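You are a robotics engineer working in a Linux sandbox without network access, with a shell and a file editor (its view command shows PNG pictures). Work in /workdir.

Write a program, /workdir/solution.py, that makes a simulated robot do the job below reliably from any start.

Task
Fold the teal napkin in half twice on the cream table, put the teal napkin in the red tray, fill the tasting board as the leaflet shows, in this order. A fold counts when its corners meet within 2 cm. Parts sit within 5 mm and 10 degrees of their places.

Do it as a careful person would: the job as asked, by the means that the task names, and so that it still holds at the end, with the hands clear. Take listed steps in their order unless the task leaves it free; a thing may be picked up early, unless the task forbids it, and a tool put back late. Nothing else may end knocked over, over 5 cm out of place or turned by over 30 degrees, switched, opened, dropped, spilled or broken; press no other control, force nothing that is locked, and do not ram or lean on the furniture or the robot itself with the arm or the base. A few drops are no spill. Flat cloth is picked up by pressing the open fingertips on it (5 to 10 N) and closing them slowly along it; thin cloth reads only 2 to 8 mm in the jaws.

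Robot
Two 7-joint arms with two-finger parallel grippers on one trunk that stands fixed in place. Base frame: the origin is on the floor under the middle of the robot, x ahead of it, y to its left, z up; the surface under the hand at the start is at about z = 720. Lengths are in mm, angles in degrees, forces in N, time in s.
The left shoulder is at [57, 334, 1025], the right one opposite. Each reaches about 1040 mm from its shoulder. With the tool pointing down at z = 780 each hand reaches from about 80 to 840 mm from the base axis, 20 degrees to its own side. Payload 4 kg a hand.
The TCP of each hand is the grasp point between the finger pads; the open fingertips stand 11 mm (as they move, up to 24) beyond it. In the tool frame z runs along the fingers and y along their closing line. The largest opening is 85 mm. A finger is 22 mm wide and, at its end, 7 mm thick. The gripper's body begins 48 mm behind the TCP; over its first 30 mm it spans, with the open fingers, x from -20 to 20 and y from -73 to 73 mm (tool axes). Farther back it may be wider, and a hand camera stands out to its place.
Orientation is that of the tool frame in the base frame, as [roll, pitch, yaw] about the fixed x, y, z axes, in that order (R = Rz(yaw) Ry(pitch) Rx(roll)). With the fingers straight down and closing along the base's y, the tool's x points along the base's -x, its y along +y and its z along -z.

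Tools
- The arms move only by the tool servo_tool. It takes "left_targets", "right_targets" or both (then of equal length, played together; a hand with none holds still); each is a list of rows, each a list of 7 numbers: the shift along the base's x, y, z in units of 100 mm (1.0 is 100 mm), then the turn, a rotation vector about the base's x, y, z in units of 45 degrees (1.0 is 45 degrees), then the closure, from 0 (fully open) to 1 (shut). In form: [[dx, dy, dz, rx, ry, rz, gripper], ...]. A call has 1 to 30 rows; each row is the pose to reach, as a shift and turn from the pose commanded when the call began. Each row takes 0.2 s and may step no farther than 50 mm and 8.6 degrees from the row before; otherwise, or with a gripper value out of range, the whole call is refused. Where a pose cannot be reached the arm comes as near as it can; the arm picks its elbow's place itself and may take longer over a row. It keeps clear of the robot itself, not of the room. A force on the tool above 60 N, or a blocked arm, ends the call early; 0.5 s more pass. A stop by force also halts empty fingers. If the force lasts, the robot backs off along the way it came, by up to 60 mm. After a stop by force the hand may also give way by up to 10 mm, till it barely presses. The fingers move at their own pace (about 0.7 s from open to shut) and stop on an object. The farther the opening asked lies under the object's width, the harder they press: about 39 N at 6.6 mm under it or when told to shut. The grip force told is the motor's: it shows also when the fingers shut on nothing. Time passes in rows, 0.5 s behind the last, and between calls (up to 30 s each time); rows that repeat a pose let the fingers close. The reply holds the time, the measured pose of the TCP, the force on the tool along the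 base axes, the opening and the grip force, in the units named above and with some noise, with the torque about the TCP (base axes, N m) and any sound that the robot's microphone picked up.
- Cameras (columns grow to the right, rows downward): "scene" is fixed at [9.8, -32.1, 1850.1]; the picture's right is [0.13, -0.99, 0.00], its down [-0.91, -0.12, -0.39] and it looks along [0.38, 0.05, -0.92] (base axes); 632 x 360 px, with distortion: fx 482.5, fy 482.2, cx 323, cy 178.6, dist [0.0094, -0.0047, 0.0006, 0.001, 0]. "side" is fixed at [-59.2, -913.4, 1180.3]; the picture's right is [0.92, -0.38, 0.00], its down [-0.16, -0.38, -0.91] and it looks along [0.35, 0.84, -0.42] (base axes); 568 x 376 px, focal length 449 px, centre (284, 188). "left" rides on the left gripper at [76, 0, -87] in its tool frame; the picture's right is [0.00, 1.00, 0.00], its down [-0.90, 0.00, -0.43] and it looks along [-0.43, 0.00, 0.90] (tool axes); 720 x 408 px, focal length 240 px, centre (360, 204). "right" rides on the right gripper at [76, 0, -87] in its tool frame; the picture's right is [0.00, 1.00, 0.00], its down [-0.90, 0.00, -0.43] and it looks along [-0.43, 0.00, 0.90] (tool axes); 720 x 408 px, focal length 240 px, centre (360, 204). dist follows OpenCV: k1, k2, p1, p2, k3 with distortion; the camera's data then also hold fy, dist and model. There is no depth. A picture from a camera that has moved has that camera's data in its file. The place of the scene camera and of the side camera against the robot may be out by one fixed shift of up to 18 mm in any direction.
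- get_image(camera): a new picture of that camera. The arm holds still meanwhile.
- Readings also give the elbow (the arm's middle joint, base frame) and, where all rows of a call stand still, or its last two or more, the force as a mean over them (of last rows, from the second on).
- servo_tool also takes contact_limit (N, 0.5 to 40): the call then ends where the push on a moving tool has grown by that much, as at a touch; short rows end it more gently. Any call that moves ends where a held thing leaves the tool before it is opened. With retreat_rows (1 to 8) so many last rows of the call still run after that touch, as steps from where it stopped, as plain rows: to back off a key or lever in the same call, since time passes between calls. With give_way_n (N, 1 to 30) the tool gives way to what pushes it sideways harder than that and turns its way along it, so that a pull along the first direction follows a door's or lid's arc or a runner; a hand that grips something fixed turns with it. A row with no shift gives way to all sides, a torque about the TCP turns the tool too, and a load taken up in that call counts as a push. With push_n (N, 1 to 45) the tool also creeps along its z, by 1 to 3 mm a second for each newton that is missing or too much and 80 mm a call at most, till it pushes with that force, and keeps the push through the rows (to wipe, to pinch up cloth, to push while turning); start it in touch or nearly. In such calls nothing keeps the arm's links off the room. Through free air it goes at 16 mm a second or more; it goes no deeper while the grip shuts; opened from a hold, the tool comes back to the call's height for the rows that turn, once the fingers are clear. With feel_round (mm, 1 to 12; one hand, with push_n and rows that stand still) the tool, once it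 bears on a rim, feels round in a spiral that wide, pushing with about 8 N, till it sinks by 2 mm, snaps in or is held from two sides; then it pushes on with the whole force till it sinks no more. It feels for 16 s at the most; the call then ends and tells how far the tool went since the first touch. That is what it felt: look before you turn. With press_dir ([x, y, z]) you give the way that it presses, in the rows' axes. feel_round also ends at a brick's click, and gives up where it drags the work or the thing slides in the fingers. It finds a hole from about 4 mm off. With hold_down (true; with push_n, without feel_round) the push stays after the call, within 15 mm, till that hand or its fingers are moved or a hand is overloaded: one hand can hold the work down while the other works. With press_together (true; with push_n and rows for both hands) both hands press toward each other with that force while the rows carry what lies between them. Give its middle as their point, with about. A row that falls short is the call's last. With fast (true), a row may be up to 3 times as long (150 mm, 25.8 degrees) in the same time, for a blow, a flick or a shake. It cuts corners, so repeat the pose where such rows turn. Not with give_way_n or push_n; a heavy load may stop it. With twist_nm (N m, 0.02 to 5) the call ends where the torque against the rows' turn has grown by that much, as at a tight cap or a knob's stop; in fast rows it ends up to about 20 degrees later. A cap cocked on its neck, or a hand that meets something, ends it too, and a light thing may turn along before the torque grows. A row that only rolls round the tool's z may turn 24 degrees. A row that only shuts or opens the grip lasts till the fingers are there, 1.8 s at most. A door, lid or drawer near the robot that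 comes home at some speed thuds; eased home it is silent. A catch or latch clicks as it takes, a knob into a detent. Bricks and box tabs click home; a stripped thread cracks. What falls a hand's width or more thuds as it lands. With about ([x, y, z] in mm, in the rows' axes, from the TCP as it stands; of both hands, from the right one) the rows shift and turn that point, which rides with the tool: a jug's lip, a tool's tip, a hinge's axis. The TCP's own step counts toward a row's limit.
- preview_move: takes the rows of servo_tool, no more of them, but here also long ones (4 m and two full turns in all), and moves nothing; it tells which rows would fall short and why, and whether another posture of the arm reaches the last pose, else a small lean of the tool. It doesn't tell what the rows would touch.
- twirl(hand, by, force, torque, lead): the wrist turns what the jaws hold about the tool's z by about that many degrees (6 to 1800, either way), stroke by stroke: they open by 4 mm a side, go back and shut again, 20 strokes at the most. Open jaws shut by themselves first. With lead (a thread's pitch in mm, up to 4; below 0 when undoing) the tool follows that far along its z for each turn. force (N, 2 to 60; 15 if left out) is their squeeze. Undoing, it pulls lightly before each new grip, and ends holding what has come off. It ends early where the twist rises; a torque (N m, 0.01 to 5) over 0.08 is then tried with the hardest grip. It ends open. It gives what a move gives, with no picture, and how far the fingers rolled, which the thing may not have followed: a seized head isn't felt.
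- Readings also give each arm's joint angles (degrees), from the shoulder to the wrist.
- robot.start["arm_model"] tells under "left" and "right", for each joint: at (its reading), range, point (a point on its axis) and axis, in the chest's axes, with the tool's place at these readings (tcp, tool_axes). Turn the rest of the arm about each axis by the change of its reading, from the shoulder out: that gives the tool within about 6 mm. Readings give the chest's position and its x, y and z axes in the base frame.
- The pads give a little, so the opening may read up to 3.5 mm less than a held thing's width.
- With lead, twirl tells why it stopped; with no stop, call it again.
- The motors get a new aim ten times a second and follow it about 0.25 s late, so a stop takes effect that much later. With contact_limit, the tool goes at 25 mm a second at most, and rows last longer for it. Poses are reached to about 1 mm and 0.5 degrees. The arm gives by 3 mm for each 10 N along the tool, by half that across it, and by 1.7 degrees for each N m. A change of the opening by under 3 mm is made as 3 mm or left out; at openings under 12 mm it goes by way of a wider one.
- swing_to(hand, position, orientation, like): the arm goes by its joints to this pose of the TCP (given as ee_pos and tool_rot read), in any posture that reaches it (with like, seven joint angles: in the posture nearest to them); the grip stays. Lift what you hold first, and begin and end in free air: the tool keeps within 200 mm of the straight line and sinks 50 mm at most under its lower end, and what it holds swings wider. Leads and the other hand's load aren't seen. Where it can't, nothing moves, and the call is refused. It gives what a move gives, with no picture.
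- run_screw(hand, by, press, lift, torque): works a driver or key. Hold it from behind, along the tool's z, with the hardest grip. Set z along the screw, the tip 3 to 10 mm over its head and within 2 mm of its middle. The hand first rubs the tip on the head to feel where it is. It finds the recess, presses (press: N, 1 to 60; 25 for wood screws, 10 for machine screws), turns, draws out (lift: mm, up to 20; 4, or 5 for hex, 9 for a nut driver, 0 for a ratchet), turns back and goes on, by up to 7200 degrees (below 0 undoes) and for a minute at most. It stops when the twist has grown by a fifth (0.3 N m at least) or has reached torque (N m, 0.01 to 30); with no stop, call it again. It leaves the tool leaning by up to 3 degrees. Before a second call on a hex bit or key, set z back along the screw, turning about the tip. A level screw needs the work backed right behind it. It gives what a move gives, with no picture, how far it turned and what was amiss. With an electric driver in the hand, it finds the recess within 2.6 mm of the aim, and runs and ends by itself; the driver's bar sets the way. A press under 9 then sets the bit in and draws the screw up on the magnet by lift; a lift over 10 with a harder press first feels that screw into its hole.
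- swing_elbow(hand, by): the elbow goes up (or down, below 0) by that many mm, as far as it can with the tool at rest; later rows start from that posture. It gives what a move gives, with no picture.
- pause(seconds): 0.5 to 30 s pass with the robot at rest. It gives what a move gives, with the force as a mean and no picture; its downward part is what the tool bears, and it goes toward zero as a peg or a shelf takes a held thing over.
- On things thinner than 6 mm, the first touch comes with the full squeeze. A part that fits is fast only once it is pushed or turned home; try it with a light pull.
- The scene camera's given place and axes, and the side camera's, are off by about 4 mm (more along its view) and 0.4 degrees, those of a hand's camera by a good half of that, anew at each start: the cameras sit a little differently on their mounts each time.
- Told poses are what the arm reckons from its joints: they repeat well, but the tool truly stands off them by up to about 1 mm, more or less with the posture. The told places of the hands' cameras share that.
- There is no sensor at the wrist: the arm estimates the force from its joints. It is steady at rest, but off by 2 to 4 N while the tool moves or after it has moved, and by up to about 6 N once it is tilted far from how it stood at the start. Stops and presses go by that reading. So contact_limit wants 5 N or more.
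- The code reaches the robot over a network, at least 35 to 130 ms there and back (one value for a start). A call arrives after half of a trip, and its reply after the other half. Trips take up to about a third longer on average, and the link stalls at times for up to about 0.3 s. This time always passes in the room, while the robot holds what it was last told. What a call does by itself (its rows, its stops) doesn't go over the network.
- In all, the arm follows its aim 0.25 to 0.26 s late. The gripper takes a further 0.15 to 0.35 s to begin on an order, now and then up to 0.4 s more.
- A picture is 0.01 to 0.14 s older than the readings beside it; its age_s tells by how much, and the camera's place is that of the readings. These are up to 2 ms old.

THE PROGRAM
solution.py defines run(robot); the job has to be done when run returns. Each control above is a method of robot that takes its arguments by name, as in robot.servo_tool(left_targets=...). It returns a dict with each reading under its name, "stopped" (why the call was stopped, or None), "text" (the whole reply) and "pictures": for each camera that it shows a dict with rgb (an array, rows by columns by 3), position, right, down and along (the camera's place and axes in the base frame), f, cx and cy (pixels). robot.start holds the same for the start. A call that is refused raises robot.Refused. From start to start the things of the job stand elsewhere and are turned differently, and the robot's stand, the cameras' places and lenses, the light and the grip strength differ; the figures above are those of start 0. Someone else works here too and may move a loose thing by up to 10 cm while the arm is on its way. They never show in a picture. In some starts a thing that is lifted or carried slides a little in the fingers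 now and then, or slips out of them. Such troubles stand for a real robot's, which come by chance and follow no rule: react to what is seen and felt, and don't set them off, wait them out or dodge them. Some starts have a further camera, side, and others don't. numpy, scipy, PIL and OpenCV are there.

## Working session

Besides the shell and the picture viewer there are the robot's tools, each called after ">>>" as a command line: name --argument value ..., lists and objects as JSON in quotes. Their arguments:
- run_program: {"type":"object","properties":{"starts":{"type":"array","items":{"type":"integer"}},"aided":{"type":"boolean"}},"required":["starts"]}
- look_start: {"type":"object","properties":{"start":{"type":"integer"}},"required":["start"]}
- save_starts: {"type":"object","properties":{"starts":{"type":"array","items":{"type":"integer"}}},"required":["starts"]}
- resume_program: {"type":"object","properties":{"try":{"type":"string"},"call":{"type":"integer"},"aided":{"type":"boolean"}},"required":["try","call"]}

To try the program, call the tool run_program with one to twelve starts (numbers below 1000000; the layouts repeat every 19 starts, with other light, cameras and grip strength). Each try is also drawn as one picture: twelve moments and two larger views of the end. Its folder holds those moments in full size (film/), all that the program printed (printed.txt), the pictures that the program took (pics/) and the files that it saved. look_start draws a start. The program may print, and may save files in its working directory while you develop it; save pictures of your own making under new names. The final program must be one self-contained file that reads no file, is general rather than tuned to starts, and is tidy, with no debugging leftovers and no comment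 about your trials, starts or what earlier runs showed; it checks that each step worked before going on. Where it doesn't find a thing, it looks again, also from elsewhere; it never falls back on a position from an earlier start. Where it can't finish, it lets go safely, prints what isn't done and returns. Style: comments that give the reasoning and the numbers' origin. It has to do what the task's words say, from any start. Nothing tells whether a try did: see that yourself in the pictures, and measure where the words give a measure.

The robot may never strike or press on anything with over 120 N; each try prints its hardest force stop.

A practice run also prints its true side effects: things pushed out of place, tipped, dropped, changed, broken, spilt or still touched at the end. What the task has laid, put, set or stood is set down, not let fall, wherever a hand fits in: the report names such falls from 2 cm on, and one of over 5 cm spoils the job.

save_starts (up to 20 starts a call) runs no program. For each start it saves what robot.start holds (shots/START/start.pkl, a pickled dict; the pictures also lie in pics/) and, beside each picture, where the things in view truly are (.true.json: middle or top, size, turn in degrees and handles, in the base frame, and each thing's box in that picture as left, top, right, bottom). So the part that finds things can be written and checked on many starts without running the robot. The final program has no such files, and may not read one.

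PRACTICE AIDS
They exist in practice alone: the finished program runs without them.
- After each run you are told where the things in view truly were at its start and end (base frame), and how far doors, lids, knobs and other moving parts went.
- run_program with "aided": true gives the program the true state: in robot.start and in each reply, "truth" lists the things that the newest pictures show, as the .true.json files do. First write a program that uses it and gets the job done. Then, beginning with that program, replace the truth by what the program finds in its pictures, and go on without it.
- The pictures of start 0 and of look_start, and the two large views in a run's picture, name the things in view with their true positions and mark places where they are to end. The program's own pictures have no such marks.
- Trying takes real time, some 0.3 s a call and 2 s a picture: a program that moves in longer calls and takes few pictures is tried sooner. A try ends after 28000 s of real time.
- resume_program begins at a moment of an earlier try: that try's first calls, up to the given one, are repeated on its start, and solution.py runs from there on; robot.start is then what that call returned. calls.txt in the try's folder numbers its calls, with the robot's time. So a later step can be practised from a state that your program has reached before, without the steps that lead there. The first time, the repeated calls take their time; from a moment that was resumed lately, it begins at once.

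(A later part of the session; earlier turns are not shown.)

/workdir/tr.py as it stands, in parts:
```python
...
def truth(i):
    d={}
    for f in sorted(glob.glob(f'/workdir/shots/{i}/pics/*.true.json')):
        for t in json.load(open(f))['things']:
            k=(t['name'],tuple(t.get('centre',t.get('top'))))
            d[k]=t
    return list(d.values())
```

```bash
cd /workdir; ls; ls runs; cat build.sh; wc -l src/*.py exp/*.py; cat src/a_motion.py
```

```text
__pycache__
build.sh
exp
geo.py
mont.py
pics
runs
shots
solution.py
src
start0
tr.py
view
002_start0
003_start12
003_start14
004_start12
004_start16
005_start0
006_start14
007_start14
008_start14
#!/bin/bash
cd /workdir; cat src/*.py > solution.py; for f in "$@"; do cat exp/$f.py >> solution.py; done; python3 -m py_compile solution.py; date
  261 src/a_motion.py
  129 src/b_room.py
  388 src/d_napkin.py
   36 exp/common.py
   23 exp/e1.py
   45 exp/e2.py
    7 exp/e3.py
    5 exp/e4.py
   28 exp/e5.py
   59 exp/lib.py
  981 total
from functools import cached_property

import cv2
import numpy as np
from scipy import ndimage, optimize
from scipy.spatial.transform import Rotation

HANDS = ("left", "right")
OTHER = {"left": "right", "right": "left"}
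UP = np.array([0.0, 0.0, 1.0])
FULL_OPEN = 85.0


class GiveUp(Exception):
    """A step that cannot be finished; the message says why."""


class Setback(GiveUp):
    """A step that went wrong, but may work when it is tried afresh."""


# ---------------------------------------------------------------- geometry

def unit(v):
    v = np.asarray(v, float)
    return v / max(np.linalg.norm(v), 1e-9)


def norm(v):
    return float(np.linalg.norm(v))


def heading(degrees):
    return np.array([np.cos(np.radians(degrees)), np.sin(np.radians(degrees))])


def bearing(v):
    return float(np.degrees(np.arctan2(v[1], v[0])))


def perp(v):
    return np.array([-v[1], v[0]])


def wrap(angle, period=360.0):
    return (angle + period / 2) % period - period / 2


def at(xy, z):
    return np.array([xy[0], xy[1], z], float)


def tip_reach(opening):
    """How far the fingertips stand beyond the TCP: 11 mm open, 24 mm shut, on the arc of a 57 mm link."""
    return np.sqrt(57.15 ** 2 - (opening / 2 - 5.5) ** 2) - 32.55


# ------------------------------------------------------------------ motion

class Pose:
    """A hand's aim: TCP, yaw about the vertical, lean and jaw opening.

    At yaw 0 the fingers point down and close along y, and the hand camera looks along +x. The yaw is not wrapped,
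    since the last joint is not endless. `lean` is the level direction in which the fingers point, times the
    degrees by which they do so.
    """

    def __init__(self, p, yaw, lean=(0.0, 0.0), opening=FULL_OPEN):
        self.p, self.yaw, self.opening = np.array(p, float), float(yaw), float(opening)
        self.lean = np.array(lean, float)

    def but(self, **changes):
        return Pose(**{**vars(self), **changes})

    def shifted(self, by):
        return self.but(p=self.p + by)

    def towards(self, other, t):
        return Pose(**{k: v + t * (getattr(other, k) - v) for k, v in vars(self).items()})

    @property
    def axes(self):
        tilt = Rotation.from_rotvec([self.lean[1], -self.lean[0], 0.0], degrees=True)
        return (tilt * Rotation.from_euler("z", self.yaw, degrees=True)).as_matrix() @ np.diag([-1.0, 1.0, -1.0])


class Arms:
    """The robot's tools in terms of absolute poses."""

    SHOULDER = {"left": np.array([57.0, 334.0, 1025.0]), "right": np.array([57.0, -334.0, 1025.0])}
    WRIST_BACK = 310.0    # TCP to wrist joint, from the arm model
    WRIST_RANGE = 715.0   # shoulder to wrist joint: 734 mm stretched out, less a margin

    def __init__(self, robot):
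        self.robot, self.reply = robot, robot.start
        self.yaw, self.opening = {}, {}
        for hand in HANDS:
            self.unwrap_yaw(hand)
            self.opening[hand] = min(self.width(hand), FULL_OPEN) if self.squeeze(hand) < 10 else 0.0

    def width(self, hand):
        return self.reply[hand + "_grip_width"]

    def squeeze(self, hand):
        return self.reply[hand + "_finger_force"]

    def force(self, hand):
        return np.array(self.reply.get(hand + "_mean force", self.reply[hand + "_wrist_force"]), float)

    def pose(self, hand):
        """The measured pose, with the opening that was last asked for."""
        axes = Rotation.from_euler("xyz", self.reply[hand + "_tool_rot"], degrees=True).as_matrix()
        lean = unit(axes[:2, 2]) * np.degrees(np.arccos(np.clip(-axes[2, 2], -1, 1)))
        turn = Pose(np.zeros(3), 0.0, lean).axes.T @ axes
        yaw = self.yaw[hand] + wrap(-bearing(turn[:2, 0]) - self.yaw[hand])
        return Pose(self.reply[hand + "_ee_pos"], yaw, lean, self.opening[hand])

    def reaches(self, hand, pose, margin=0.0):
        wrist = pose.p - self.WRIST_BACK * pose.axes[:, 2]
        return norm(wrist - self.SHOULDER[hand]) < self.WRIST_RANGE - margin

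    def middle_yaw(self, hand, place):
        """The yaw at which the last joint is in the middle of its range: the camera then faces the shoulder."""
        return bearing(place[:2] - self.SHOULDER[hand][:2]) + (180.0 if hand == "left" else -180.0)

    def unwrap_yaw(self, hand):
        joint = self.reply[hand + "_joint angles"][6]
        middle = self.middle_yaw(hand, np.array(self.reply[hand + "_ee_pos"]))
        self.yaw[hand] = middle - joint if hand == "left" else middle + joint

    def allowed_yaw(self, hand, place, yaw, period=360.0, near=None):
        """Of the yaws that equal `yaw` up to `period`, the one nearest to `near` that the last joint has room for."""
        middle = self.middle_yaw(hand, place)
        near = self.yaw[hand] if near is None else near
        options = wrap(yaw, period) + period * np.arange(-4, 5)
        return float(min(options, key=lambda y: abs(y - near) + 100 * max(abs(y - middle) - 160, 0)))

    def call(self, tool, **arguments):
        self.reply = getattr(self.robot, tool)(**arguments)
        return self.reply

    def picture(self, camera):
        picture = self.robot.get_image(camera=camera)["pictures"][camera]
        return View(picture, self.width(camera) if camera in HANDS else None)

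    def play(self, rows, **options):
        """Plays one pose per row for each hand in `rows`; returns why it was stopped, or None."""
        base = {hand: self.pose(hand) for hand in rows}
        count = len(next(iter(rows.values())))
        first = 0
        while first < count:
            # A call takes 30 rows, and its turns must stay under half a revolution to be unambiguous.
            last = first + 1
            while last < min(first + 30, count) and all(abs(rows[h][last].yaw - base[h].yaw) < 150 for h in rows):
                last += 1
            targets = {}
            for hand, poses in rows.items():
                targets[hand + "_targets"] = [self._row(base[hand], pose) for pose in poses[first:last]]
                base[hand] = poses[last - 1]
                self.yaw[hand], self.opening[hand] = base[hand].yaw, base[hand].opening
            stopped = self.call("servo_tool", **targets, **options)["stopped"]
            if stopped:
                return stopped
            first = last
        return None

    @staticmethod
    def _row(base, pose):
        turn = Rotation.from_matrix(pose.axes @ base.axes.T).as_rotvec(degrees=True)
        closure = np.clip(1 - pose.opening / FULL_OPEN, 0, 1)
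        return [float(v) for v in (*(pose.p - base.p) / 100, *turn / 45, closure)]

    def move(self, ways, step=40.0, rest=0, **options):
        """Moves each hand in `ways` through its poses in straight lines, `step` mm a row, then rests some rows."""
        ways = {hand: way if isinstance(way, list) else [way] for hand, way in ways.items()}
        now = {hand: self.pose(hand) for hand in ways}
        rows = {hand: [] for hand in ways}
        for goals in zip(*ways.values()):
            goals = dict(zip(ways, goals))
            count = 1
            for hand, goal in goals.items():
                turn = np.hypot(goal.yaw - now[hand].yaw, norm(goal.lean - now[hand].lean))
                count = max(count, int(np.ceil(norm(goal.p - now[hand].p) / step)), int(np.ceil(turn / 7.5)))
            for hand, goal in goals.items():
                rows[hand] += [now[hand].towards(goal, (i + 1) / count) for i in range(count)]
            now = goals
        return self.play({hand: poses + poses[-1:] * rest for hand, poses in rows.items()}, **options)


# ------------------------------------------------------------------ vision

class View:
    """A picture with its camera: goes between pixels and places in the base frame."""

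    def __init__(self, picture, opening=None):
        self.rgb, self.opening = np.asarray(picture["rgb"], np.uint8), opening
        self.position = np.array(picture["position"], float)
        self.axes = np.array([picture["right"], picture["down"], picture["along"]], float)
        self.matrix = np.array([[picture["f"], 0, picture["cx"]],
                                [0, picture.get("fy", picture["f"]), picture["cy"]], [0, 0, 1]], float)
        # cx and cy count from the picture's corner, array indices from the middle of the first pixel.
        self.matrix[:2, 2] -= 0.5
        self.dist = np.array(picture.get("dist", np.zeros(5)), float)

    def pixels(self, points):
        local = (np.asarray(points, float) - self.position) @ self.axes.T
        depth = np.maximum(local[..., 2], 1e-3)
        x, y = np.clip(local[..., 0] / depth, -3, 3), np.clip(local[..., 1] / depth, -3, 3)
        k1, k2, p1, p2, k3 = self.dist
        r2 = x * x + y * y
        radial = 1 + r2 * (k1 + r2 * (k2 + r2 * k3))
        x, y = x * radial + 2 * p1 * x * y + p2 * (r2 + 2 * x * x), y * radial + p1 * (r2 + 2 * y * y) + 2 * p2 * x * y
        return np.stack([self.matrix[0, 2] + self.matrix[0, 0] * x, self.matrix[1, 2] + self.matrix[1, 1] * y], -1)

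    def rays(self, pixels):
        pixels = np.asarray(pixels, float)
        flat = cv2.undistortPoints(pixels.reshape(-1, 1, 2), self.matrix, self.dist).reshape(pixels.shape)
        return np.concatenate([flat, np.ones_like(flat[..., :1])], -1) @ self.axes

    def on_plane(self, pixels, z):
        """The x and y at which the pixels' rays meet the level plane at height z."""
        rays = self.rays(pixels)
        return self.position[:2] + rays[..., :2] * ((z - self.position[2]) / np.minimum(rays[..., 2:], -1e-3))

    def sample(self, points, image=None):
        """The picture (or an image of its size) at an array of places; 0 outside it."""
        where = self.pixels(points).astype(np.float32)
        return cv2.remap(self.rgb if image is None else image, where[..., 0], where[..., 1], cv2.INTER_LINEAR)

    @cached_property
    def clear(self):
        """1 where the picture shows the room, 0 where a hand camera sees its own fingers."""
        rows, columns = np.indices(self.rgb.shape[:2])
        if self.opening is None:
            return np.ones(rows.shape, np.float32)
        # The fingertips are 120 mm from the lens, so 2 px to the mm; their links slope away down the picture.
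        aside = np.abs(columns - self.matrix[0, 2]) - self.opening
        tips = 222 + 15 * (self.opening / FULL_OPEN) ** 3
        fingers = (aside > -10) & (rows > tips + 0.5 * np.maximum(aside - 45, 0))
        return (~fingers & (rows < 365)).astype(np.float32)

    @cached_property
    def logs(self):
        """Log of red, green and blue: differences of these do not change with the brightness."""
        return np.log(cv2.GaussianBlur(self.rgb.astype(np.float32), (0, 0), 0.7) + 8)

    @cached_property
    def teal(self):
        """0.6 or more on teal things, about 0 on the rest; 0.27 is half way across the napkin's edge."""
        return (self.logs[..., 1] + self.logs[..., 2]) / 2 - self.logs[..., 0]

    def covered_by(self, box, slanted=False):
        """The pixels that a box takes up; a slanted one is a wedge that rises along its first axis."""
        foot = box.corners()
        points = [at(p, TABLE) for p in foot] + [at(p, TABLE + box.height) for p in (foot[1:3] if slanted else foot)]
        points = np.array([a + t * (b - a) for a in points for b in points for t in np.linspace(0, 0.5, 6)])
        points = points[(points - self.position) @ self.axes[2] > 20]
        mask = np.zeros(self.rgb.shape[:2], np.uint8)
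        if len(points) > 2:
            cv2.fillConvexPoly(mask, cv2.convexHull(self.pixels(points).astype(np.int32)), 1)
        return mask > 0
```

```bash
cd /workdir; cat src/b_room.py; cat exp/common.py exp/e4.py
```

```text
# -------------------------------------------------------------------- room

TABLE = 720.0        # height of the table top
TIP = 24.0           # fingertips beyond the TCP at openings under 40 mm


class Box:
    """An upright prism on the table: a turned rectangle, its outline grown by `radius`, `height` mm tall."""

    def __init__(self, centre, yaw, size, height, radius=0.0):
        self.centre, self.yaw, self.size = np.array(centre[:2], float), float(yaw), np.array(size, float)
        self.height, self.radius = height, radius

    @property
    def axes(self):
        return np.array([heading(self.yaw), heading(self.yaw + 90)])

    def place(self, local):
        return self.centre + np.asarray(local, float) @ self.axes

    def local(self, xy):
        return (np.asarray(xy, float)[..., :2] - self.centre) @ self.axes.T

    def corners(self):
        return self.place(np.array([[-1, -1], [1, -1], [1, 1], [-1, 1]]) * self.size / 2)

    def distance(self, points):
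        """From places (x, y) to the footprint, below 0 inside it; from places (x, y, z) to the solid."""
        points = np.asarray(points, float)
        over = np.abs(self.local(points)) - self.size / 2
        flat = np.linalg.norm(np.maximum(over, 0), axis=-1) + np.minimum(over.max(-1), 0) - self.radius
        if points.shape[-1] == 2:
            return flat
        above = points[..., 2] - TABLE - self.height
        return np.where(above > 0, np.hypot(np.maximum(flat, 0), above), np.maximum(flat, above))


def hand_balls(pose):
    """Balls (centres, radii) that enclose a hand, with its camera and wrist."""
    half, reach = pose.opening / 2, tip_reach(pose.opening)
    balls = [(0, 0, z, 48) for z in (-100, -150, -200, -250, -310)]
    balls += [(76, 0, -87, 27), (55, 25, -195, 36), (55, -25, -195, 36), (-55, 0, -140, 25)]
    for side in (1, -1):
        balls += [(x, side * (half + 3.5), reach - z, 5) for x in (-6, 6) for z in (5, 15, 25)]
        balls += [(0, side * (half + 12), reach - 45, 15), (0, side * (0.5 * half + 33), reach - 65, 17),
                  (0, side * (0.2 * half + 46), -68, 20)]
    balls = np.array(balls, float)
    return pose.p + balls[:, :3] @ pose.axes.T, balls[:, 3]


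class Room:
    """What is known to stand on the table."""

    def __init__(self):
        self.near_edge = None   # x of the table's edge on the robot's side
        self.things = {}        # name: Box

    def solids(self, without=()):
        solids = []
        for name, box in self.things.items():
            if name == "leaflet":
                # It leans back, so it is taken as a flight of steps.
                for i in range(8):
                    step = Box(box.place([box.size[0] * i / 16, 0]), box.yaw, box.size * [1 - i / 8, 1], 0)
                    step.height = box.height * (i + 1) / 8
                    solids.append(step)
            elif name not in without:
                solids.append(box)
        return solids

    def gap(self, points, without=()):
        return np.min([box.distance(points) for box in self.solids(without)], axis=0)

    def table_gap(self, xy):
        """How far places are inside the table's long edges; it is 610 mm deep."""
        x = np.asarray(xy)[..., 0]
        return np.minimum(x - self.near_edge, self.near_edge + 610 - x)

    def hand_gap(self, pose, without=()):
        centres, radii = hand_balls(pose)
        wall = self.near_edge + 610 - centres[:, 0]
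        return float(np.min(np.minimum(self.gap(centres, without), wall) - radii))


class Job:
    """The arms, the room, and the moves that need both."""

    def __init__(self, arms, room):
        self.arms, self.room = arms, room

    def fingertips_at(self, hand, point, yaw, opening, level=False):
        """The pose that has the fingertips at `point`, leaning away from the shoulder only as far as reach needs.

        With `level` it leans about the closing line alone, so that both fingertips touch the table together.
        """
        outward = unit(point[:2] - self.arms.SHOULDER[hand][:2])
        if level:
            outward = heading(yaw) * np.sign(heading(yaw) @ outward)
        for degrees in range(0, 46, 3):
            pose = Pose(point, yaw, outward * degrees, opening)
            pose.p = point - TIP * pose.axes[:, 2]
            if self.arms.reaches(hand, pose):
                break
        return pose

    def travel(self, hand, goal, below=0.0, load_radius=0.0, without=(), step=45.0):
        """Goes up, across and down to `goal`, high enough for the hand and for a load `below` mm under the TCP."""
        now = self.arms.pose(hand)
        start, end = now.but(p=at(now.p, 0), opening=goal.opening), goal.but(p=at(goal.p, 0))
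        way = [start.towards(end, t) for t in np.linspace(0, 1, 25)]
        centres, radii = map(np.concatenate, zip(*map(hand_balls, way)))
        centres = np.concatenate([centres, [pose.p - below * UP for pose in way]])
        radii = np.concatenate([radii, np.full(len(way), load_radius)])
        height = max(now.p[2], goal.p[2])
        while height < 1080 and np.min(self.room.gap(centres + height * UP, without) - radii) < 15:
            height += 10
        start, end = start.shifted(height * UP), end.shifted(height * UP)
        stopped = self.arms.move({hand: [start, end, goal]}, step=step)
        if stopped:
            raise GiveUp(f"the {hand} arm was stopped on its way: {stopped}")

    def park(self, hand):
        """Takes a hand up and to its own side, out of the other arm's way and of its camera's view."""
        side = 1 if hand == "left" else -1
        goal = Pose([340, side * 400 - 70, 1050], side * 90)
        if norm(self.arms.pose(hand).p - goal.p) > 20:
            self.travel(hand, goal)

import time
class X(Arms):
    def __init__(s,robot):
        super().__init__(robot); s.truth={}; s.keep(robot.start)
    def keep(s,r):
        if r.get('truth'):
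            s.all=r['truth']
            for t in r['truth']: s.truth[t['name']]=t
    def call(s,tool,**k):
        r=super().call(tool,**k); s.keep(r)
        if r['stopped'] and 'contact_limit' not in k: print('STOP',tool,r['stopped'])
        odd=[l[:170] for l in r['text'].split('\n') if 'short' in l or 'sound' in l or 'heard' in l]
        if odd: print('TEXT',r['clock'],odd)
        return r
    def picture(s,c):
        r=s.robot.get_image(camera=c); s.keep(r)
        return View(r['pictures'][c], s.width(c) if c in HANDS else None)
    def thing(s,name): return s.truth.get(name)
    def pn(s,tag=''):
        n=s.thing('teal napkin'); print(s.reply['clock'],time.strftime('%M:%S'),tag,'NAP',n and (np.array(n['own_corners'],int).tolist(),n['lies_open'],n['top_z']))
    def st(s,h,tag=''):
        p=s.pose(h); print(f"{tag} t={s.reply['clock']} {h} p={p.p} yaw={p.yaw:.1f} lean={p.lean.round(1)} F={s.force(h)} w={s.width(h)} q={np.round(s.reply[h+'_joint angles']).tolist()}")
def home(a):
    r=a.call('swing_to',hand='left',position=[340,330,1050],orientation=[180,0,-90],like=[0,20,-10,90,5,70,80]); a.unwrap_yaw('left')
def true_room(T):
    room=Room(); tb=T['cream table']['top']; room.near_edge=tb[0]-305
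    pos=lambda n:T[n].get('centre',T[n].get('top'))
    room.things['tray']=Box(pos('red tray'),T['red tray']['yaw'],(210,210),20,10)
    room.things['board']=Box((tb[0]-175,tb[1]+325),0,(96,245),20)
    if 'garnish rack' in T: room.things['rack']=Box(pos('garnish rack'),T['garnish rack']['yaw']+90,(50,275),95)
    else: room.things['rack']=Box(np.array(pos('table number')[:2])+120*heading(T['table number']['yaw']+180),T['table number']['yaw']+90,(50,275),95)
    room.things['leaflet']=Box(pos('tasting leaflet') if 'tasting leaflet' in T else (tb[0]+194,tb[1]+390),0,(193,420),265)
    for n in('vanilla','strawberry','chocolate'):
        if n+' taster' in T: room.things[n]=Box(pos(n+' taster'),0,(0,0),60,25)
    return room
def run(robot):
    a=X(robot); home(a); a.picture('left'); room=true_room(a.truth); job=Job(a,room); n=Napkin(job)
    n.centre=np.array(a.thing('teal napkin')['centre'][:2])
    print('gap',n.choose_spot(),n.spot.centre,n.spot.yaw)
    n.spread()
```

```bash
cd /workdir; cat src/d_napkin.py
```

```text
# ------------------------------------------------------------------ napkin

SIDE = 300.0         # the napkin's edge
PINCH_OPENING = 32.0
PINCH_FORCE = 7.0    # the middle of the 5 to 10 N that picks cloth up
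# A corner is pinched into a ridge along one of its edges; one along the diagonal tends to slide out.
ALONG_RIDGE = 14.0   # from the corner along that edge: half a finger's width and 3 mm
ACROSS_RIDGE = 18.0  # and in from the edge: the outer fingertip stands on the hem
SPRING_BACK = 11.0   # let go, the ridge flattens and pushes the hem this much farther out


class Corner:
    """A convex corner of an outline, with the direction and straight length of each of its two legs."""

    def __init__(self, p, legs, lengths):
        self.p, self.legs, self.lengths = p, legs, lengths
        self.inward = unit(legs[0] + legs[1])
        self.angle = float(np.degrees(np.arccos(np.clip(legs[0] @ legs[1], -1, 1))))

    def grip(self, k):
        """Where to pinch, for a ridge along leg k."""
        leg = self.legs[k]
        inside = perp(leg) * np.sign(perp(leg) @ self.inward)
        sharpness = max(90 - self.angle, 0) / 3
        return self.p + (ALONG_RIDGE + sharpness) * leg + ACROSS_RIDGE * inside

    def leg_towards(self, xy):
        return int(np.argmax([leg @ (xy[:2] - self.p) for leg in self.legs]))

    def points_at(self, other):
        """By how many degrees the better leg misses the other corner."""
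        way = unit(other.p - self.p)
        return float(np.degrees(np.arccos(np.clip(max(leg @ way for leg in self.legs), -1, 1))))


class Outline:
    """The napkin as seen from above in one picture, taken as lying at height z."""

    def __init__(self, view, room, z=TABLE + 1):
        self.corners, self.points, self.area, self.whole = [], np.zeros((0, 2)), 0.0, False
        seen = view.clear > 0
        if "rack" in room.things:   # the spoons are teal too, and so are their pictures on the leaflet
            seen &= ~view.covered_by(room.things["rack"]) & ~view.covered_by(room.things["leaflet"], slanted=True)
        # Traced at three times the picture's size, the edge is good to a fraction of a pixel.
        large = cv2.resize(np.where(seen, view.teal, 0).astype(np.float32), None, fx=3, fy=3, interpolation=cv2.INTER_LINEAR)
        mask = cv2.morphologyEx((large > 0.27).astype(np.uint8), cv2.MORPH_OPEN, np.ones((3, 3)))
        contour = max(cv2.findContours(mask, cv2.RETR_EXTERNAL, cv2.CHAIN_APPROX_NONE)[0], key=cv2.contourArea, default=None)
        if contour is None or cv2.contourArea(contour) < 9 * 250:
            return
        pixels = (contour[:, 0] - 1) / 3
        places = ndimage.gaussian_filter1d(view.on_plane(pixels, z), 1.5, axis=0, mode="wrap")
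        # At a spacing of 1 mm an index is a length.
        run = np.concatenate([[0], np.cumsum(np.linalg.norm(np.diff(places, axis=0), axis=1))])
        along = np.arange(0, min(run[-1], 4000))
        self.points = np.stack([np.interp(along, run, places[:, k]) for k in (0, 1)], 1)
        inside = ndimage.binary_erosion(seen, iterations=3)[tuple(np.round(pixels[:, ::-1]).astype(int).T)]
        self.real = np.interp(along, run, inside) > 0.99   # False where the view ends rather than the napkin
        moments = cv2.moments(self.points.astype(np.float32))
        self.area, self.whole = moments["m00"], bool(self.real.all())
        self.centre = np.array([moments["m10"], moments["m01"]]) / self.area
        self._find_corners()

    def _find_corners(self, leg=20):
        points, count = self.points, len(self.points)
        back, ahead = np.roll(points, leg, 0) - points, np.roll(points, -leg, 0) - points
        winding = np.sign(np.sum(points[:, 0] * np.roll(points[:, 1], -1) - points[:, 1] * np.roll(points[:, 0], -1)))
        cross = winding * (ahead[:, 0] * back[:, 1] - ahead[:, 1] * back[:, 0])
        angle = np.degrees(np.arctan2(cross, np.sum(ahead * back, 1))) % 360
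        lowest = ndimage.minimum_filter1d(angle + 1e-6 * np.arange(count), leg + 1, mode="wrap")
        for i in np.flatnonzero((angle < 140) & (angle + 1e-6 * np.arange(count) <= lowest)):
            if not self.real[np.arange(i - leg, i + leg) % count].all():
                continue
            lines, lengths = [], []
            for way in (1, -1):
                run = points[(i + way * np.arange(min(330, count // 2))) % count]
                length = 20
                while length + 10 < len(run) and self._line(run[4:length + 10])[2] < 2.5 + length / 60:
                    length += 10
                lines.append(self._line(run[4:min(length, 45)]))
                lengths.append(norm(run[min(length, len(run) - 1)] - run[0]))
            (p, u, _), (q, v, _) = lines
            crossing = p + u * ((q - p) @ perp(v)) / (u @ perp(v)) if abs(u @ perp(v)) > 0.2 else points[i]
            self.corners.append(Corner(crossing if norm(crossing - points[i]) < 8 else points[i], (u, v), lengths))

    @staticmethod
    def _line(run):
        """Middle, direction and largest deviation of the line through a run of points."""
        middle = run.mean(0)
        way = np.linalg.svd(run - middle, full_matrices=False)[2][0]
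        way = way * np.sign(way @ (run[-1] - run[0]))
        return middle, way, float(np.abs((run - middle) @ perp(way)).max())

    def corner_near(self, xy, within):
        near = [c for c in self.corners if norm(c.p - xy) < within]
        return min(near, key=lambda c: norm(c.p - xy) + 0.2 * abs(c.angle - 90), default=None)

    def rectangle(self):
        """The smallest rectangle round the outline."""
        centre, size, yaw = cv2.minAreaRect(self.points.astype(np.float32))
        return Box(centre, yaw, size, 0)


class Napkin:
    """Spreads the napkin, folds it twice and lays it in the tray."""

    def __init__(self, job):
        self.job, self.arms, self.room = job, job.arms, job.room
        self.spot = None     # the square of free table on which it is to lie flat
        self.centre = None   # where it was last seen

    # ---- looking

    def outline(self, hand, z=TABLE + 1):
        return Outline(self.arms.picture(hand), self.room, z)

    def look(self, height=400.0):
        """The whole outline, from the right hand's camera."""
        self.job.park("left")
        for attempt in range(4):
            tips = at(self.centre + [0, 20], TABLE + height + 40 * attempt - TIP)
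            tips[0] = min(tips[0], 580)
            self.job.travel("right", self.job.fingertips_at("right", tips, -90, FULL_OPEN))
            outline = self.outline("right")
            if outline.area:
                self.centre = outline.centre
            if outline.whole:
                return outline
        if not outline.area:
            raise GiveUp("the napkin is not to be seen")
        return outline

    # ---- room to work in

    def choose_spot(self):
        """The square of table, within both hands' reach, that leaves most room for folding; gives that room in mm.

        The near half, which stays on the table, must be free. The far half is only trailed and lifted again, so it
        may pass over the tray's rim.
        """
        cell, origin = 4.0, np.array([0.0, -620.0])
        grid = origin + cell * np.moveaxis(np.mgrid[0:270, 0:250], 0, -1)
        low = np.minimum(self.room.gap(grid), self.room.table_gap(grid) + 10)
        high = np.minimum(self.room.gap(grid, without=["tray"]), self.room.gap(grid) + 60)
        hand = self.room.gap(np.dstack([grid, np.full(grid.shape[:2], TABLE + 105)])) - 55
        xs, ys = np.meshgrid(self.room.near_edge + np.arange(160, 450, 8), np.arange(-340, 100, 8))
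        centres = np.stack([xs.ravel(), ys.ravel()], 1)

        def least(field, axes, xs, ys):
            points = centres[:, None] + np.stack(np.meshgrid(xs, ys), -1).reshape(-1, 2) @ axes
            cells = np.round((points - origin) / cell).astype(int)
            return field[cells[..., 0], cells[..., 1]].min(1)

        best, half, across = None, SIDE / 2, np.linspace(-SIDE / 2, SIDE / 2, 21)
        for yaw in range(-30, 31, 5):
            axes = Box((0, 0), yaw, (SIDE, SIDE), 0).axes
            gap = np.min([least(low, axes, np.linspace(-half, 10, 12), across),
                          least(high, axes, np.linspace(10, half - 20, 8), across),
                          least(hand, axes, np.linspace(-half, half - 25, 8), [15 - half, half - 15])], axis=0)
            far = np.max([np.linalg.norm(centres + [half - 25, side * half] @ axes - self.arms.SHOULDER[name][:2], axis=1)
                          for name, side in zip(HANDS, (1, -1))], axis=0)
            score = np.minimum(gap, 35) + 0.1 * gap - 0.2 * np.maximum(far - 720, 0) - 0.25 * abs(yaw) \
                - 0.15 * np.maximum(450 - centres[:, 0], 0) - 0.01 * np.abs(centres[:, 1] + 60)
            i = int(np.argmax(score))
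            if best is None or score[i] > best[0]:
                best = (score[i], gap[i], Box(centres[i], yaw, (SIDE, SIDE), 0))
        self.spot = best[2]
        return best[1]

    # ---- taking hold and letting go

    def pinch_pose(self, hand, grips, near=None):
        """Of the grips (place, bearing of the ridge), the pose that has most room and strains the arm least."""
        options = []
        for rank, (xy, ridge) in enumerate(grips):
            for half in (0, 180):
                yaw = self.arms.allowed_yaw(hand, xy, ridge + half)
                pose = self.job.fingertips_at(hand, at(xy, TABLE), yaw, PINCH_OPENING, level=True)
                cost = 10 * rank + norm(pose.lean) + 5 * max(10 - self.room.hand_gap(pose), 0) \
                    + max(abs(yaw - self.arms.middle_yaw(hand, xy)) - 125, 0) + 100 * (abs(wrap(yaw - ridge, 180)) > 1) \
                    + 0.05 * abs(yaw - (self.arms.yaw[hand] if near is None else near)) + 500 * (not self.arms.reaches(hand, pose))
                options.append((cost, rank, pose))
        return min(options, key=lambda option: option[0])[1:]

    def pinch(self, hand, pose):
        """Presses the open fingertips on the cloth and shuts them along it."""
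        t0 = self.arms.reply['clock']
        self.arms.move({hand: pose.shifted(6 * UP)}, step=30)
        self.arms.move({hand: pose.shifted(-8 * UP)}, step=4, contact_limit=5)
        now = self.arms.pose(hand)
        self.arms.play({hand: [now.but(opening=o) for o in (pose.opening, pose.opening / 2, 0, 0)]},
                       push_n=PINCH_FORCE, press_dir=[0, 0, -1])
        # Friction on the table slows the fingers, and the squeeze takes a moment to build up.
        for attempt in range(4):
            print('   sq', self.arms.width(hand), self.arms.squeeze(hand))
            if self.arms.squeeze(hand) > 15:
                break
            self.arms.move({hand: self.arms.pose(hand).shifted(0.4 * UP)}, rest=2)
        print('  pinch', hand, now.p, 'w', self.arms.width(hand), self.arms.squeeze(hand), 'dt', round(self.arms.reply['clock'] - t0, 1), round(now.yaw), now.lean.round())
        if not self.holds(hand):
            raise Setback("the fingers shut on no cloth")

    def holds(self, hand):
        return self.arms.width(hand) > 0.9   # empty jaws read 0.0, a layer of cloth about 1 mm

    def tips(self, hand):
        pose = self.arms.pose(hand)
        return pose.p + TIP * pose.axes[:, 2]

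    def carry(self, ways, turn=None, step=30.0, rest=0):
        """Leads the fingertips of the hands in `ways` through their points, turning each by `turn` degrees in all."""
        poses = {}
        for hand, points in ways.items():
            first = self.arms.pose(hand).yaw
            yaws = np.linspace(first, first + (turn or {}).get(hand, 0.0), len(points) + 1)[1:]
            poses[hand] = [self.job.fingertips_at(hand, np.array(p, float), yaw, 0.0) for p, yaw in zip(points, yaws)]
        stopped = self.arms.move(poses, step=step, rest=rest)
        if stopped or not all(self.holds(hand) for hand in ways):
            raise Setback(stopped or "the napkin slipped from the fingers")

    def let_go(self, hands):
        now = {hand: self.arms.pose(hand).but(opening=PINCH_OPENING + 6) for hand in hands}
        self.arms.move(now, rest=2)
        self.arms.move({hand: pose.shifted(70 * UP) for hand, pose in now.items()}, step=18)

    def floor(self, xy):
        """The lowest height at which opening fingers stay clear of what stands at xy."""
        return max([TABLE + 4] + [TABLE + box.height + 6 for box in self.room.solids() if box.distance(np.array(xy[:2])) < 38])

    def take_corner(self, hand, corner, towards=None):
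        """Finds a corner again from close by and pinches it, along the leg that points `towards` a place if given."""
        legs = [corner.leg_towards(towards)] if towards is not None else np.argsort(corner.lengths)[::-1]
        rank, pose = self.pinch_pose(hand, [(corner.grip(k), bearing(corner.legs[k])) for k in legs])
        leg = corner.legs[legs[rank]]
        self.job.travel(hand, pose.shifted(100 * UP))
        again = self.outline(hand).corner_near(corner.p, 25)
        if again is None:
            raise Setback("the napkin's corner is no longer where it was")
        self.pinch(hand, pose.shifted(at(again.grip(again.leg_towards(again.p + leg)) - corner.grip(legs[rank]), 0)))
        return again

    # ---- spreading

    def hang_and_drag(self, corner):
        """Lifts the napkin by a corner and trails it over the table, where it lies as a pleated fan."""
        self.take_corner("right", corner)
        here, spot = self.tips("right"), self.spot
        high = TABLE + np.sqrt(2) * SIDE + 15
        start, end = spot.place([-30, 110]), spot.place([-30, -245])
        turn = self.arms.allowed_yaw("right", end, spot.yaw - 90, 180, -120) - self.arms.pose("right").yaw
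        self.carry({"right": [at(here, TABLE + 50), at(self.centre, TABLE + 220), at(self.centre, high), at(start, high)]},
                   {"right": turn}, rest=3)
        self.carry({"right": [at(spot.place([-30, 80]), high - 40), at(spot.place([-30, -200]), TABLE + 120), at(end, TABLE + 100)]}, step=25)

    @staticmethod
    def hem_grips(outline, held):
        """Places on the fan's far hem, as near to a neighbour of the held corner as the outline shows.

        Every ray from the held corner is straight, so along the hem the distance from it falls from 424 mm at the
        opposite corner to 300 mm at the neighbours.
        """
        far = sorted((c for c in outline.corners if norm(at(c.p, TABLE) - held) > SIDE - 50), key=lambda c: norm(c.p - held[:2]))
        if not far:
            raise Setback("the napkin did not trail out")
        for corner in far[:-1]:
            if min(corner.lengths) > 26 and corner.angle < 130 and norm(corner.p - far[-1].p) > 70:
                k = corner.leg_towards(held)
                return [(corner.grip(i), bearing(corner.legs[i])) for i in (k, 1 - k)]
        tail = far[-1]
        k = int(np.argmax(tail.lengths))
        place = tail.grip(k) + tail.legs[k] * max(tail.lengths[k] - 35, 40)
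        return [(place, bearing(tail.legs[k])), (place, bearing(tail.legs[k]) + 90)]

    def open_out(self, corner):
        """Turns a heap into a shape that shows two neighbouring corners.

        Stretched between a corner and a place on the far hem, the cloth falls into two flat flaps of unequal size;
        the larger one stands out beyond the smaller with two single-layer corners.
        """
        self.hang_and_drag(corner)
        spot, held = self.spot, self.tips("right")
        self.job.travel("left", self.job.fingertips_at("left", at(spot.place([-10, 40]), TABLE + 200), 180, FULL_OPEN))
        outline = self.outline("left")
        print('   fan', [(c.p.round().tolist(), round(norm(at(c.p, TABLE) - held)), round(c.angle), np.round(c.lengths).tolist()) for c in outline.corners])
        self.arms.pn('fan')
        pose = self.pinch_pose("left", self.hem_grips(outline, held))[1]
        self.job.travel("left", pose.shifted(70 * UP))
        self.pinch("left", pose)
        span = norm(self.tips("left") - held) + 3
        # Beyond a grip on the hem, the opposite corner stands out sideways.
        overhang = np.clip(0.9 * (span - SIDE + 35), 0, 75)
        print('span', span)
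        self.trail({"left": 135 - overhang, "right": 135 - overhang - span}, 90)
        self.set_down()

    def trail(self, sides, last):
        """Lifts the napkin with both hands, at `sides` across the spot, and trails it away from the robot to `last`."""
        spot, span = self.spot, sides["left"] - sides["right"]
        now = {hand: self.tips(hand) for hand in HANDS}
        middle, way = (now["left"] + now["right"])[:2] / 2, bearing(now["left"] - now["right"])
        first = max(last - SIDE - 25, 265 - spot.centre[0])
        start, turn = spot.place([first, (sides["left"] + sides["right"]) / 2]), spot.yaw + 90 - way
        body = (middle + self.centre) / 2
        rise = max(now["left"][2], now["right"][2]) - TABLE + 40
        course = [(middle, 0, rise), (body, 0, 220), (body, 0.1 * turn, SIDE + 30)]
        course += [(body + t * (start - body), t * turn, SIDE + 30) for t in (0.4, 0.7, 1)]
        ways = {hand: [at(xy + sign * span / 2 * heading(way + a), TABLE + z) for xy, a, z in course] for hand, sign in zip(HANDS, (1, -1))}
        yaws = {hand: self.arms.pose(hand).yaw for hand in HANDS}
        self.carry(ways, {hand: self.arms.allowed_yaw(hand, ways[hand][-1], yaws[hand] + turn, 10, yaws[hand] + turn) - yaws[hand] for hand in HANDS}, rest=4)
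        course = [(first + 35, SIDE - 35), (last - 25, 60), (last, 45)]
        self.carry({hand: [at(spot.place([x, side]), TABLE + z) for x, z in course] for hand, side in sides.items()}, step=25)
        self.centre = spot.place([last - SIDE / 2, 0])

    def set_down(self):
        ends = {hand: self.tips(hand)[:2] + 15 * self.spot.axes[0] for hand in HANDS}
        self.carry({hand: [at(end, self.floor(end))] for hand, end in ends.items()}, step=20)
        self.let_go(HANDS)

    def neighbours(self, outline):
        """The best two corners that are the ends of one edge, the left hand's first, and whether both lie cleanly."""
        pairs = []
        for a in outline.corners:
            for b in outline.corners:
                way = a.p - b.p
                if way[1] <= 0 or not SIDE - 50 < norm(way) < SIDE + 15:
                    continue
                faults = [abs(a.angle - 90), abs(b.angle - 90), a.points_at(b), b.points_at(a)]
                if max(faults) < 28:
                    clean = max(faults) < 13 and norm(way) > SIDE - 14 and min(a.lengths + b.lengths) > 40
                    cost = sum(faults) + abs(norm(way) - SIDE) + 0.5 * abs(bearing(way) - 90) + 0.1 * (a.p + b.p)[0] - 40 * clean
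                    pairs.append((cost, a, b, clean))
        return min(pairs, key=lambda pair: pair[0])[1:] if pairs else None

    def first_fold(self, left, right, clean):
        """Trails the napkin flat by two neighbouring corners, then brings them back onto the other two."""
        left = self.take_corner("left", left, right.p)
        right = self.take_corner("right", right, left.p)
        half = norm((self.tips("left") - self.tips("right"))[:2]) / 2 + 2
        spot, sides = self.spot, {"left": half, "right": -half}
        self.trail(sides, 115)
        self.arms.pn('trailed')
        if not clean:
            return self.set_down()
        course = [(80, 80), (35, 110), (-20, 110), (-60, 90)]
        self.carry({hand: [at(spot.place([x, side]), TABLE + z) for x, z in course] for hand, side in sides.items()}, step=20)
        corners = {}
        for hand, side in sides.items():
            corners[hand] = self.outline(hand).corner_near(spot.place([-SIDE / 2, np.sign(side) * SIDE / 2]), 60)
            c = corners[hand]
            print(hand, 'bottom', c and (c.p, c.angle, c.lengths))
        self.arms.pn('mid')
        if None in corners.values():
            raise Setback("the napkin's near corners do not show")
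        across = unit(corners["left"].p - corners["right"].p)
        middle = (corners["left"].p + corners["right"].p) / 2 - perp(across) * (ACROSS_RIDGE + SPRING_BACK)
        ends = {hand: middle + side * across for hand, side in sides.items()}
        self.carry({hand: [at(end - 20 * perp(across), TABLE + 45), at(end, TABLE + 14), at(end, TABLE + 6)] for hand, end in ends.items()}, step=15)
        for hand in HANDS: self.arms.picture(hand)
        self.arms.pn('down')
        self.let_go(HANDS)
        self.centre = spot.place([-SIDE / 4, 0])

    def is_half(self, outline):
        box = outline.rectangle()
        return abs(min(box.size) - 150) < 25 and abs(max(box.size) - 300) < 25 and outline.area > 0.85 * np.prod(box.size)

    def spread(self):
        for attempt in range(4):
            outline = self.look()
            self.arms.pn(f'look area {outline.area:.0f} {outline.whole} {outline.rectangle().size.round()}')
            print('   corners', [(c.p.round().tolist(), round(c.angle), np.round(c.lengths).tolist()) for c in outline.corners if c.angle < 125])
            if self.is_half(outline):
                return outline
            pair = self.neighbours(outline)
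            try:
                if pair:
                    self.first_fold(*pair)
                else:
                    self.open_out(max(outline.corners, key=lambda c: min(min(c.lengths), 40) - abs(c.angle - 85) + self.sticks_out(outline, c)))
            except Setback as why:
                print(why)
                self.let_go(HANDS)
        raise GiveUp("the napkin would not lie flat")

    @staticmethod
    def sticks_out(outline, corner):
        return 0.7 * norm(corner.p - outline.centre)
```

View /workdir/start0/pics/000_scene.png

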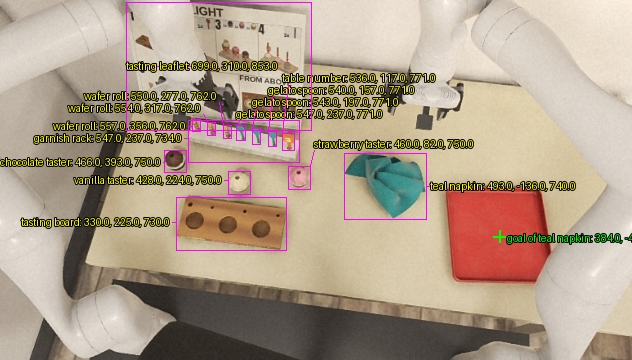

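```bash
cd /workdir; cat tr.py geo.py mont.py; ls shots/0 shots/0/pics; ls runs/008_start14 runs/008_start14/*; python3 -c "
from tr import *
for i in range(19):
    T=truth(i); tb=T['cream table']['top']
    pos=lambda n:[round(v) for v in T[n].get('centre',T[n].get('top'))[:2]] if n in T else None
    print(i,'tb',[round(v) for v in tb[:2]],'nap',pos('teal napkin'),'tray',pos('red tray'),round(T['red tray']['yaw']),'V',pos('vanilla taster'),'S',pos('strawberry taster'),'C',pos('chocolate taster'),'rack',pos('garnish rack'),'leaf',pos('tasting leaflet'))
"
```

```text
import json,glob
def truth(i):
    d={}
    for f in sorted(glob.glob(f'/workdir/shots/{i}/pics/*.true.json')):
        for t in json.load(open(f))['things']:
            k=(t['name'],tuple(t.get('centre',t.get('top'))))
            d[k]=t
    return list(d.values())
import numpy as np, cv2
def proj(c,P):
    P=np.asarray(P,float); d=P-np.asarray(c['position'])
    z=d@np.asarray(c['along']); x=d@np.asarray(c['right'])/z; y=d@np.asarray(c['down'])/z
    if c.get('dist') is not None:
        k1,k2,p1,p2,k3=c['dist']; r=x*x+y*y; s=1+k1*r+k2*r*r+k3*r**3
        x,y=x*s+2*p1*x*y+p2*(r+2*x*x), y*s+p1*(r+2*y*y)+2*p2*x*y
    return np.stack([c['cx']+c['f']*x,c['cy']+c.get('fy',c['f'])*y],-1)
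def warp(c,o,u,v,w,h,res=1.0):
    a,b=np.meshgrid(np.arange(int(w/res))*res,np.arange(int(h/res))*res)
    P=np.asarray(o,float)+a[...,None]*np.asarray(u,float)+b[...,None]*np.asarray(v,float)
    m=proj(c,P).astype(np.float32)
    return cv2.remap(c['rgb'],m[...,0],m[...,1],cv2.INTER_CUBIC)
import sys,cv2,numpy as np,glob
def mont(files,out,cols=2,w=640):
    ims=[]
    for f in files:
        im=cv2.imread(f) if isinstance(f,str) else f
        im=cv2.resize(im,(w,int(im.shape[0]*w/im.shape[1])),interpolation=cv2.INTER_AREA)
        if isinstance(f,str): cv2.putText(im,f.split('/')[-1][:-4],(4,14),0,0.45,(0,0,255),1)
        ims.append(im)
    h=max(i.shape[0] for i in ims)
    ims=[np.pad(i,((0,h-i.shape[0]),(0,0),(0,0))) for i in ims]
    while len(ims)%cols: ims.append(ims[0]*0)
    cv2.imwrite(out,np.vstack([np.hstack(ims[k:k+cols]) for k in range(0,len(ims),cols)]))
if __name__=='__main__':
    mont(sys.argv[3:],'/workdir/view/m.png',int(sys.argv[1]),int(sys.argv[2]))
shots/0:
pics
start.pkl

shots/0/pics:
000_left.json
000_left.png
000_left.true.json
000_right.json
000_right.png
000_right.true.json
000_scene.json
000_scene.png
000_scene.true.json
000_side.json
000_side.png
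000_side.true.json
runs/008_start14/calls.txt
runs/008_start14/film.png
runs/008_start14/printed.txt
runs/008_start14/solution.py

runs/008_start14:
calls.txt
film
film.png
pics
printed.txt
solution.py

runs/008_start14/film:
00_0s.png
01_26s.png
02_42s.png
03_65s.png
04_79s.png
05_101s.png
06_117s.png
07_144s.png
08_159s.png
09_192s.png
10_216s.png
11_257s.png

runs/008_start14/pics:
076_right.json
076_right.png
077_scene.json
077_scene.png
083_right.json
083_right.png
092_right.json
092_right.png
101_right.json
101_right.png
110_right.json
110_right.png
120_right.json
120_right.png
129_right.json
129_right.png
138_right.json
138_right.pngTraceback (most recent call last):
  File "<string>", line 4, in <module>
    T=truth(i); tb=T['cream table']['top']
                   ~^^^^^^^^^^^^^^^
TypeError: list indices must be integers or slices, not str
```

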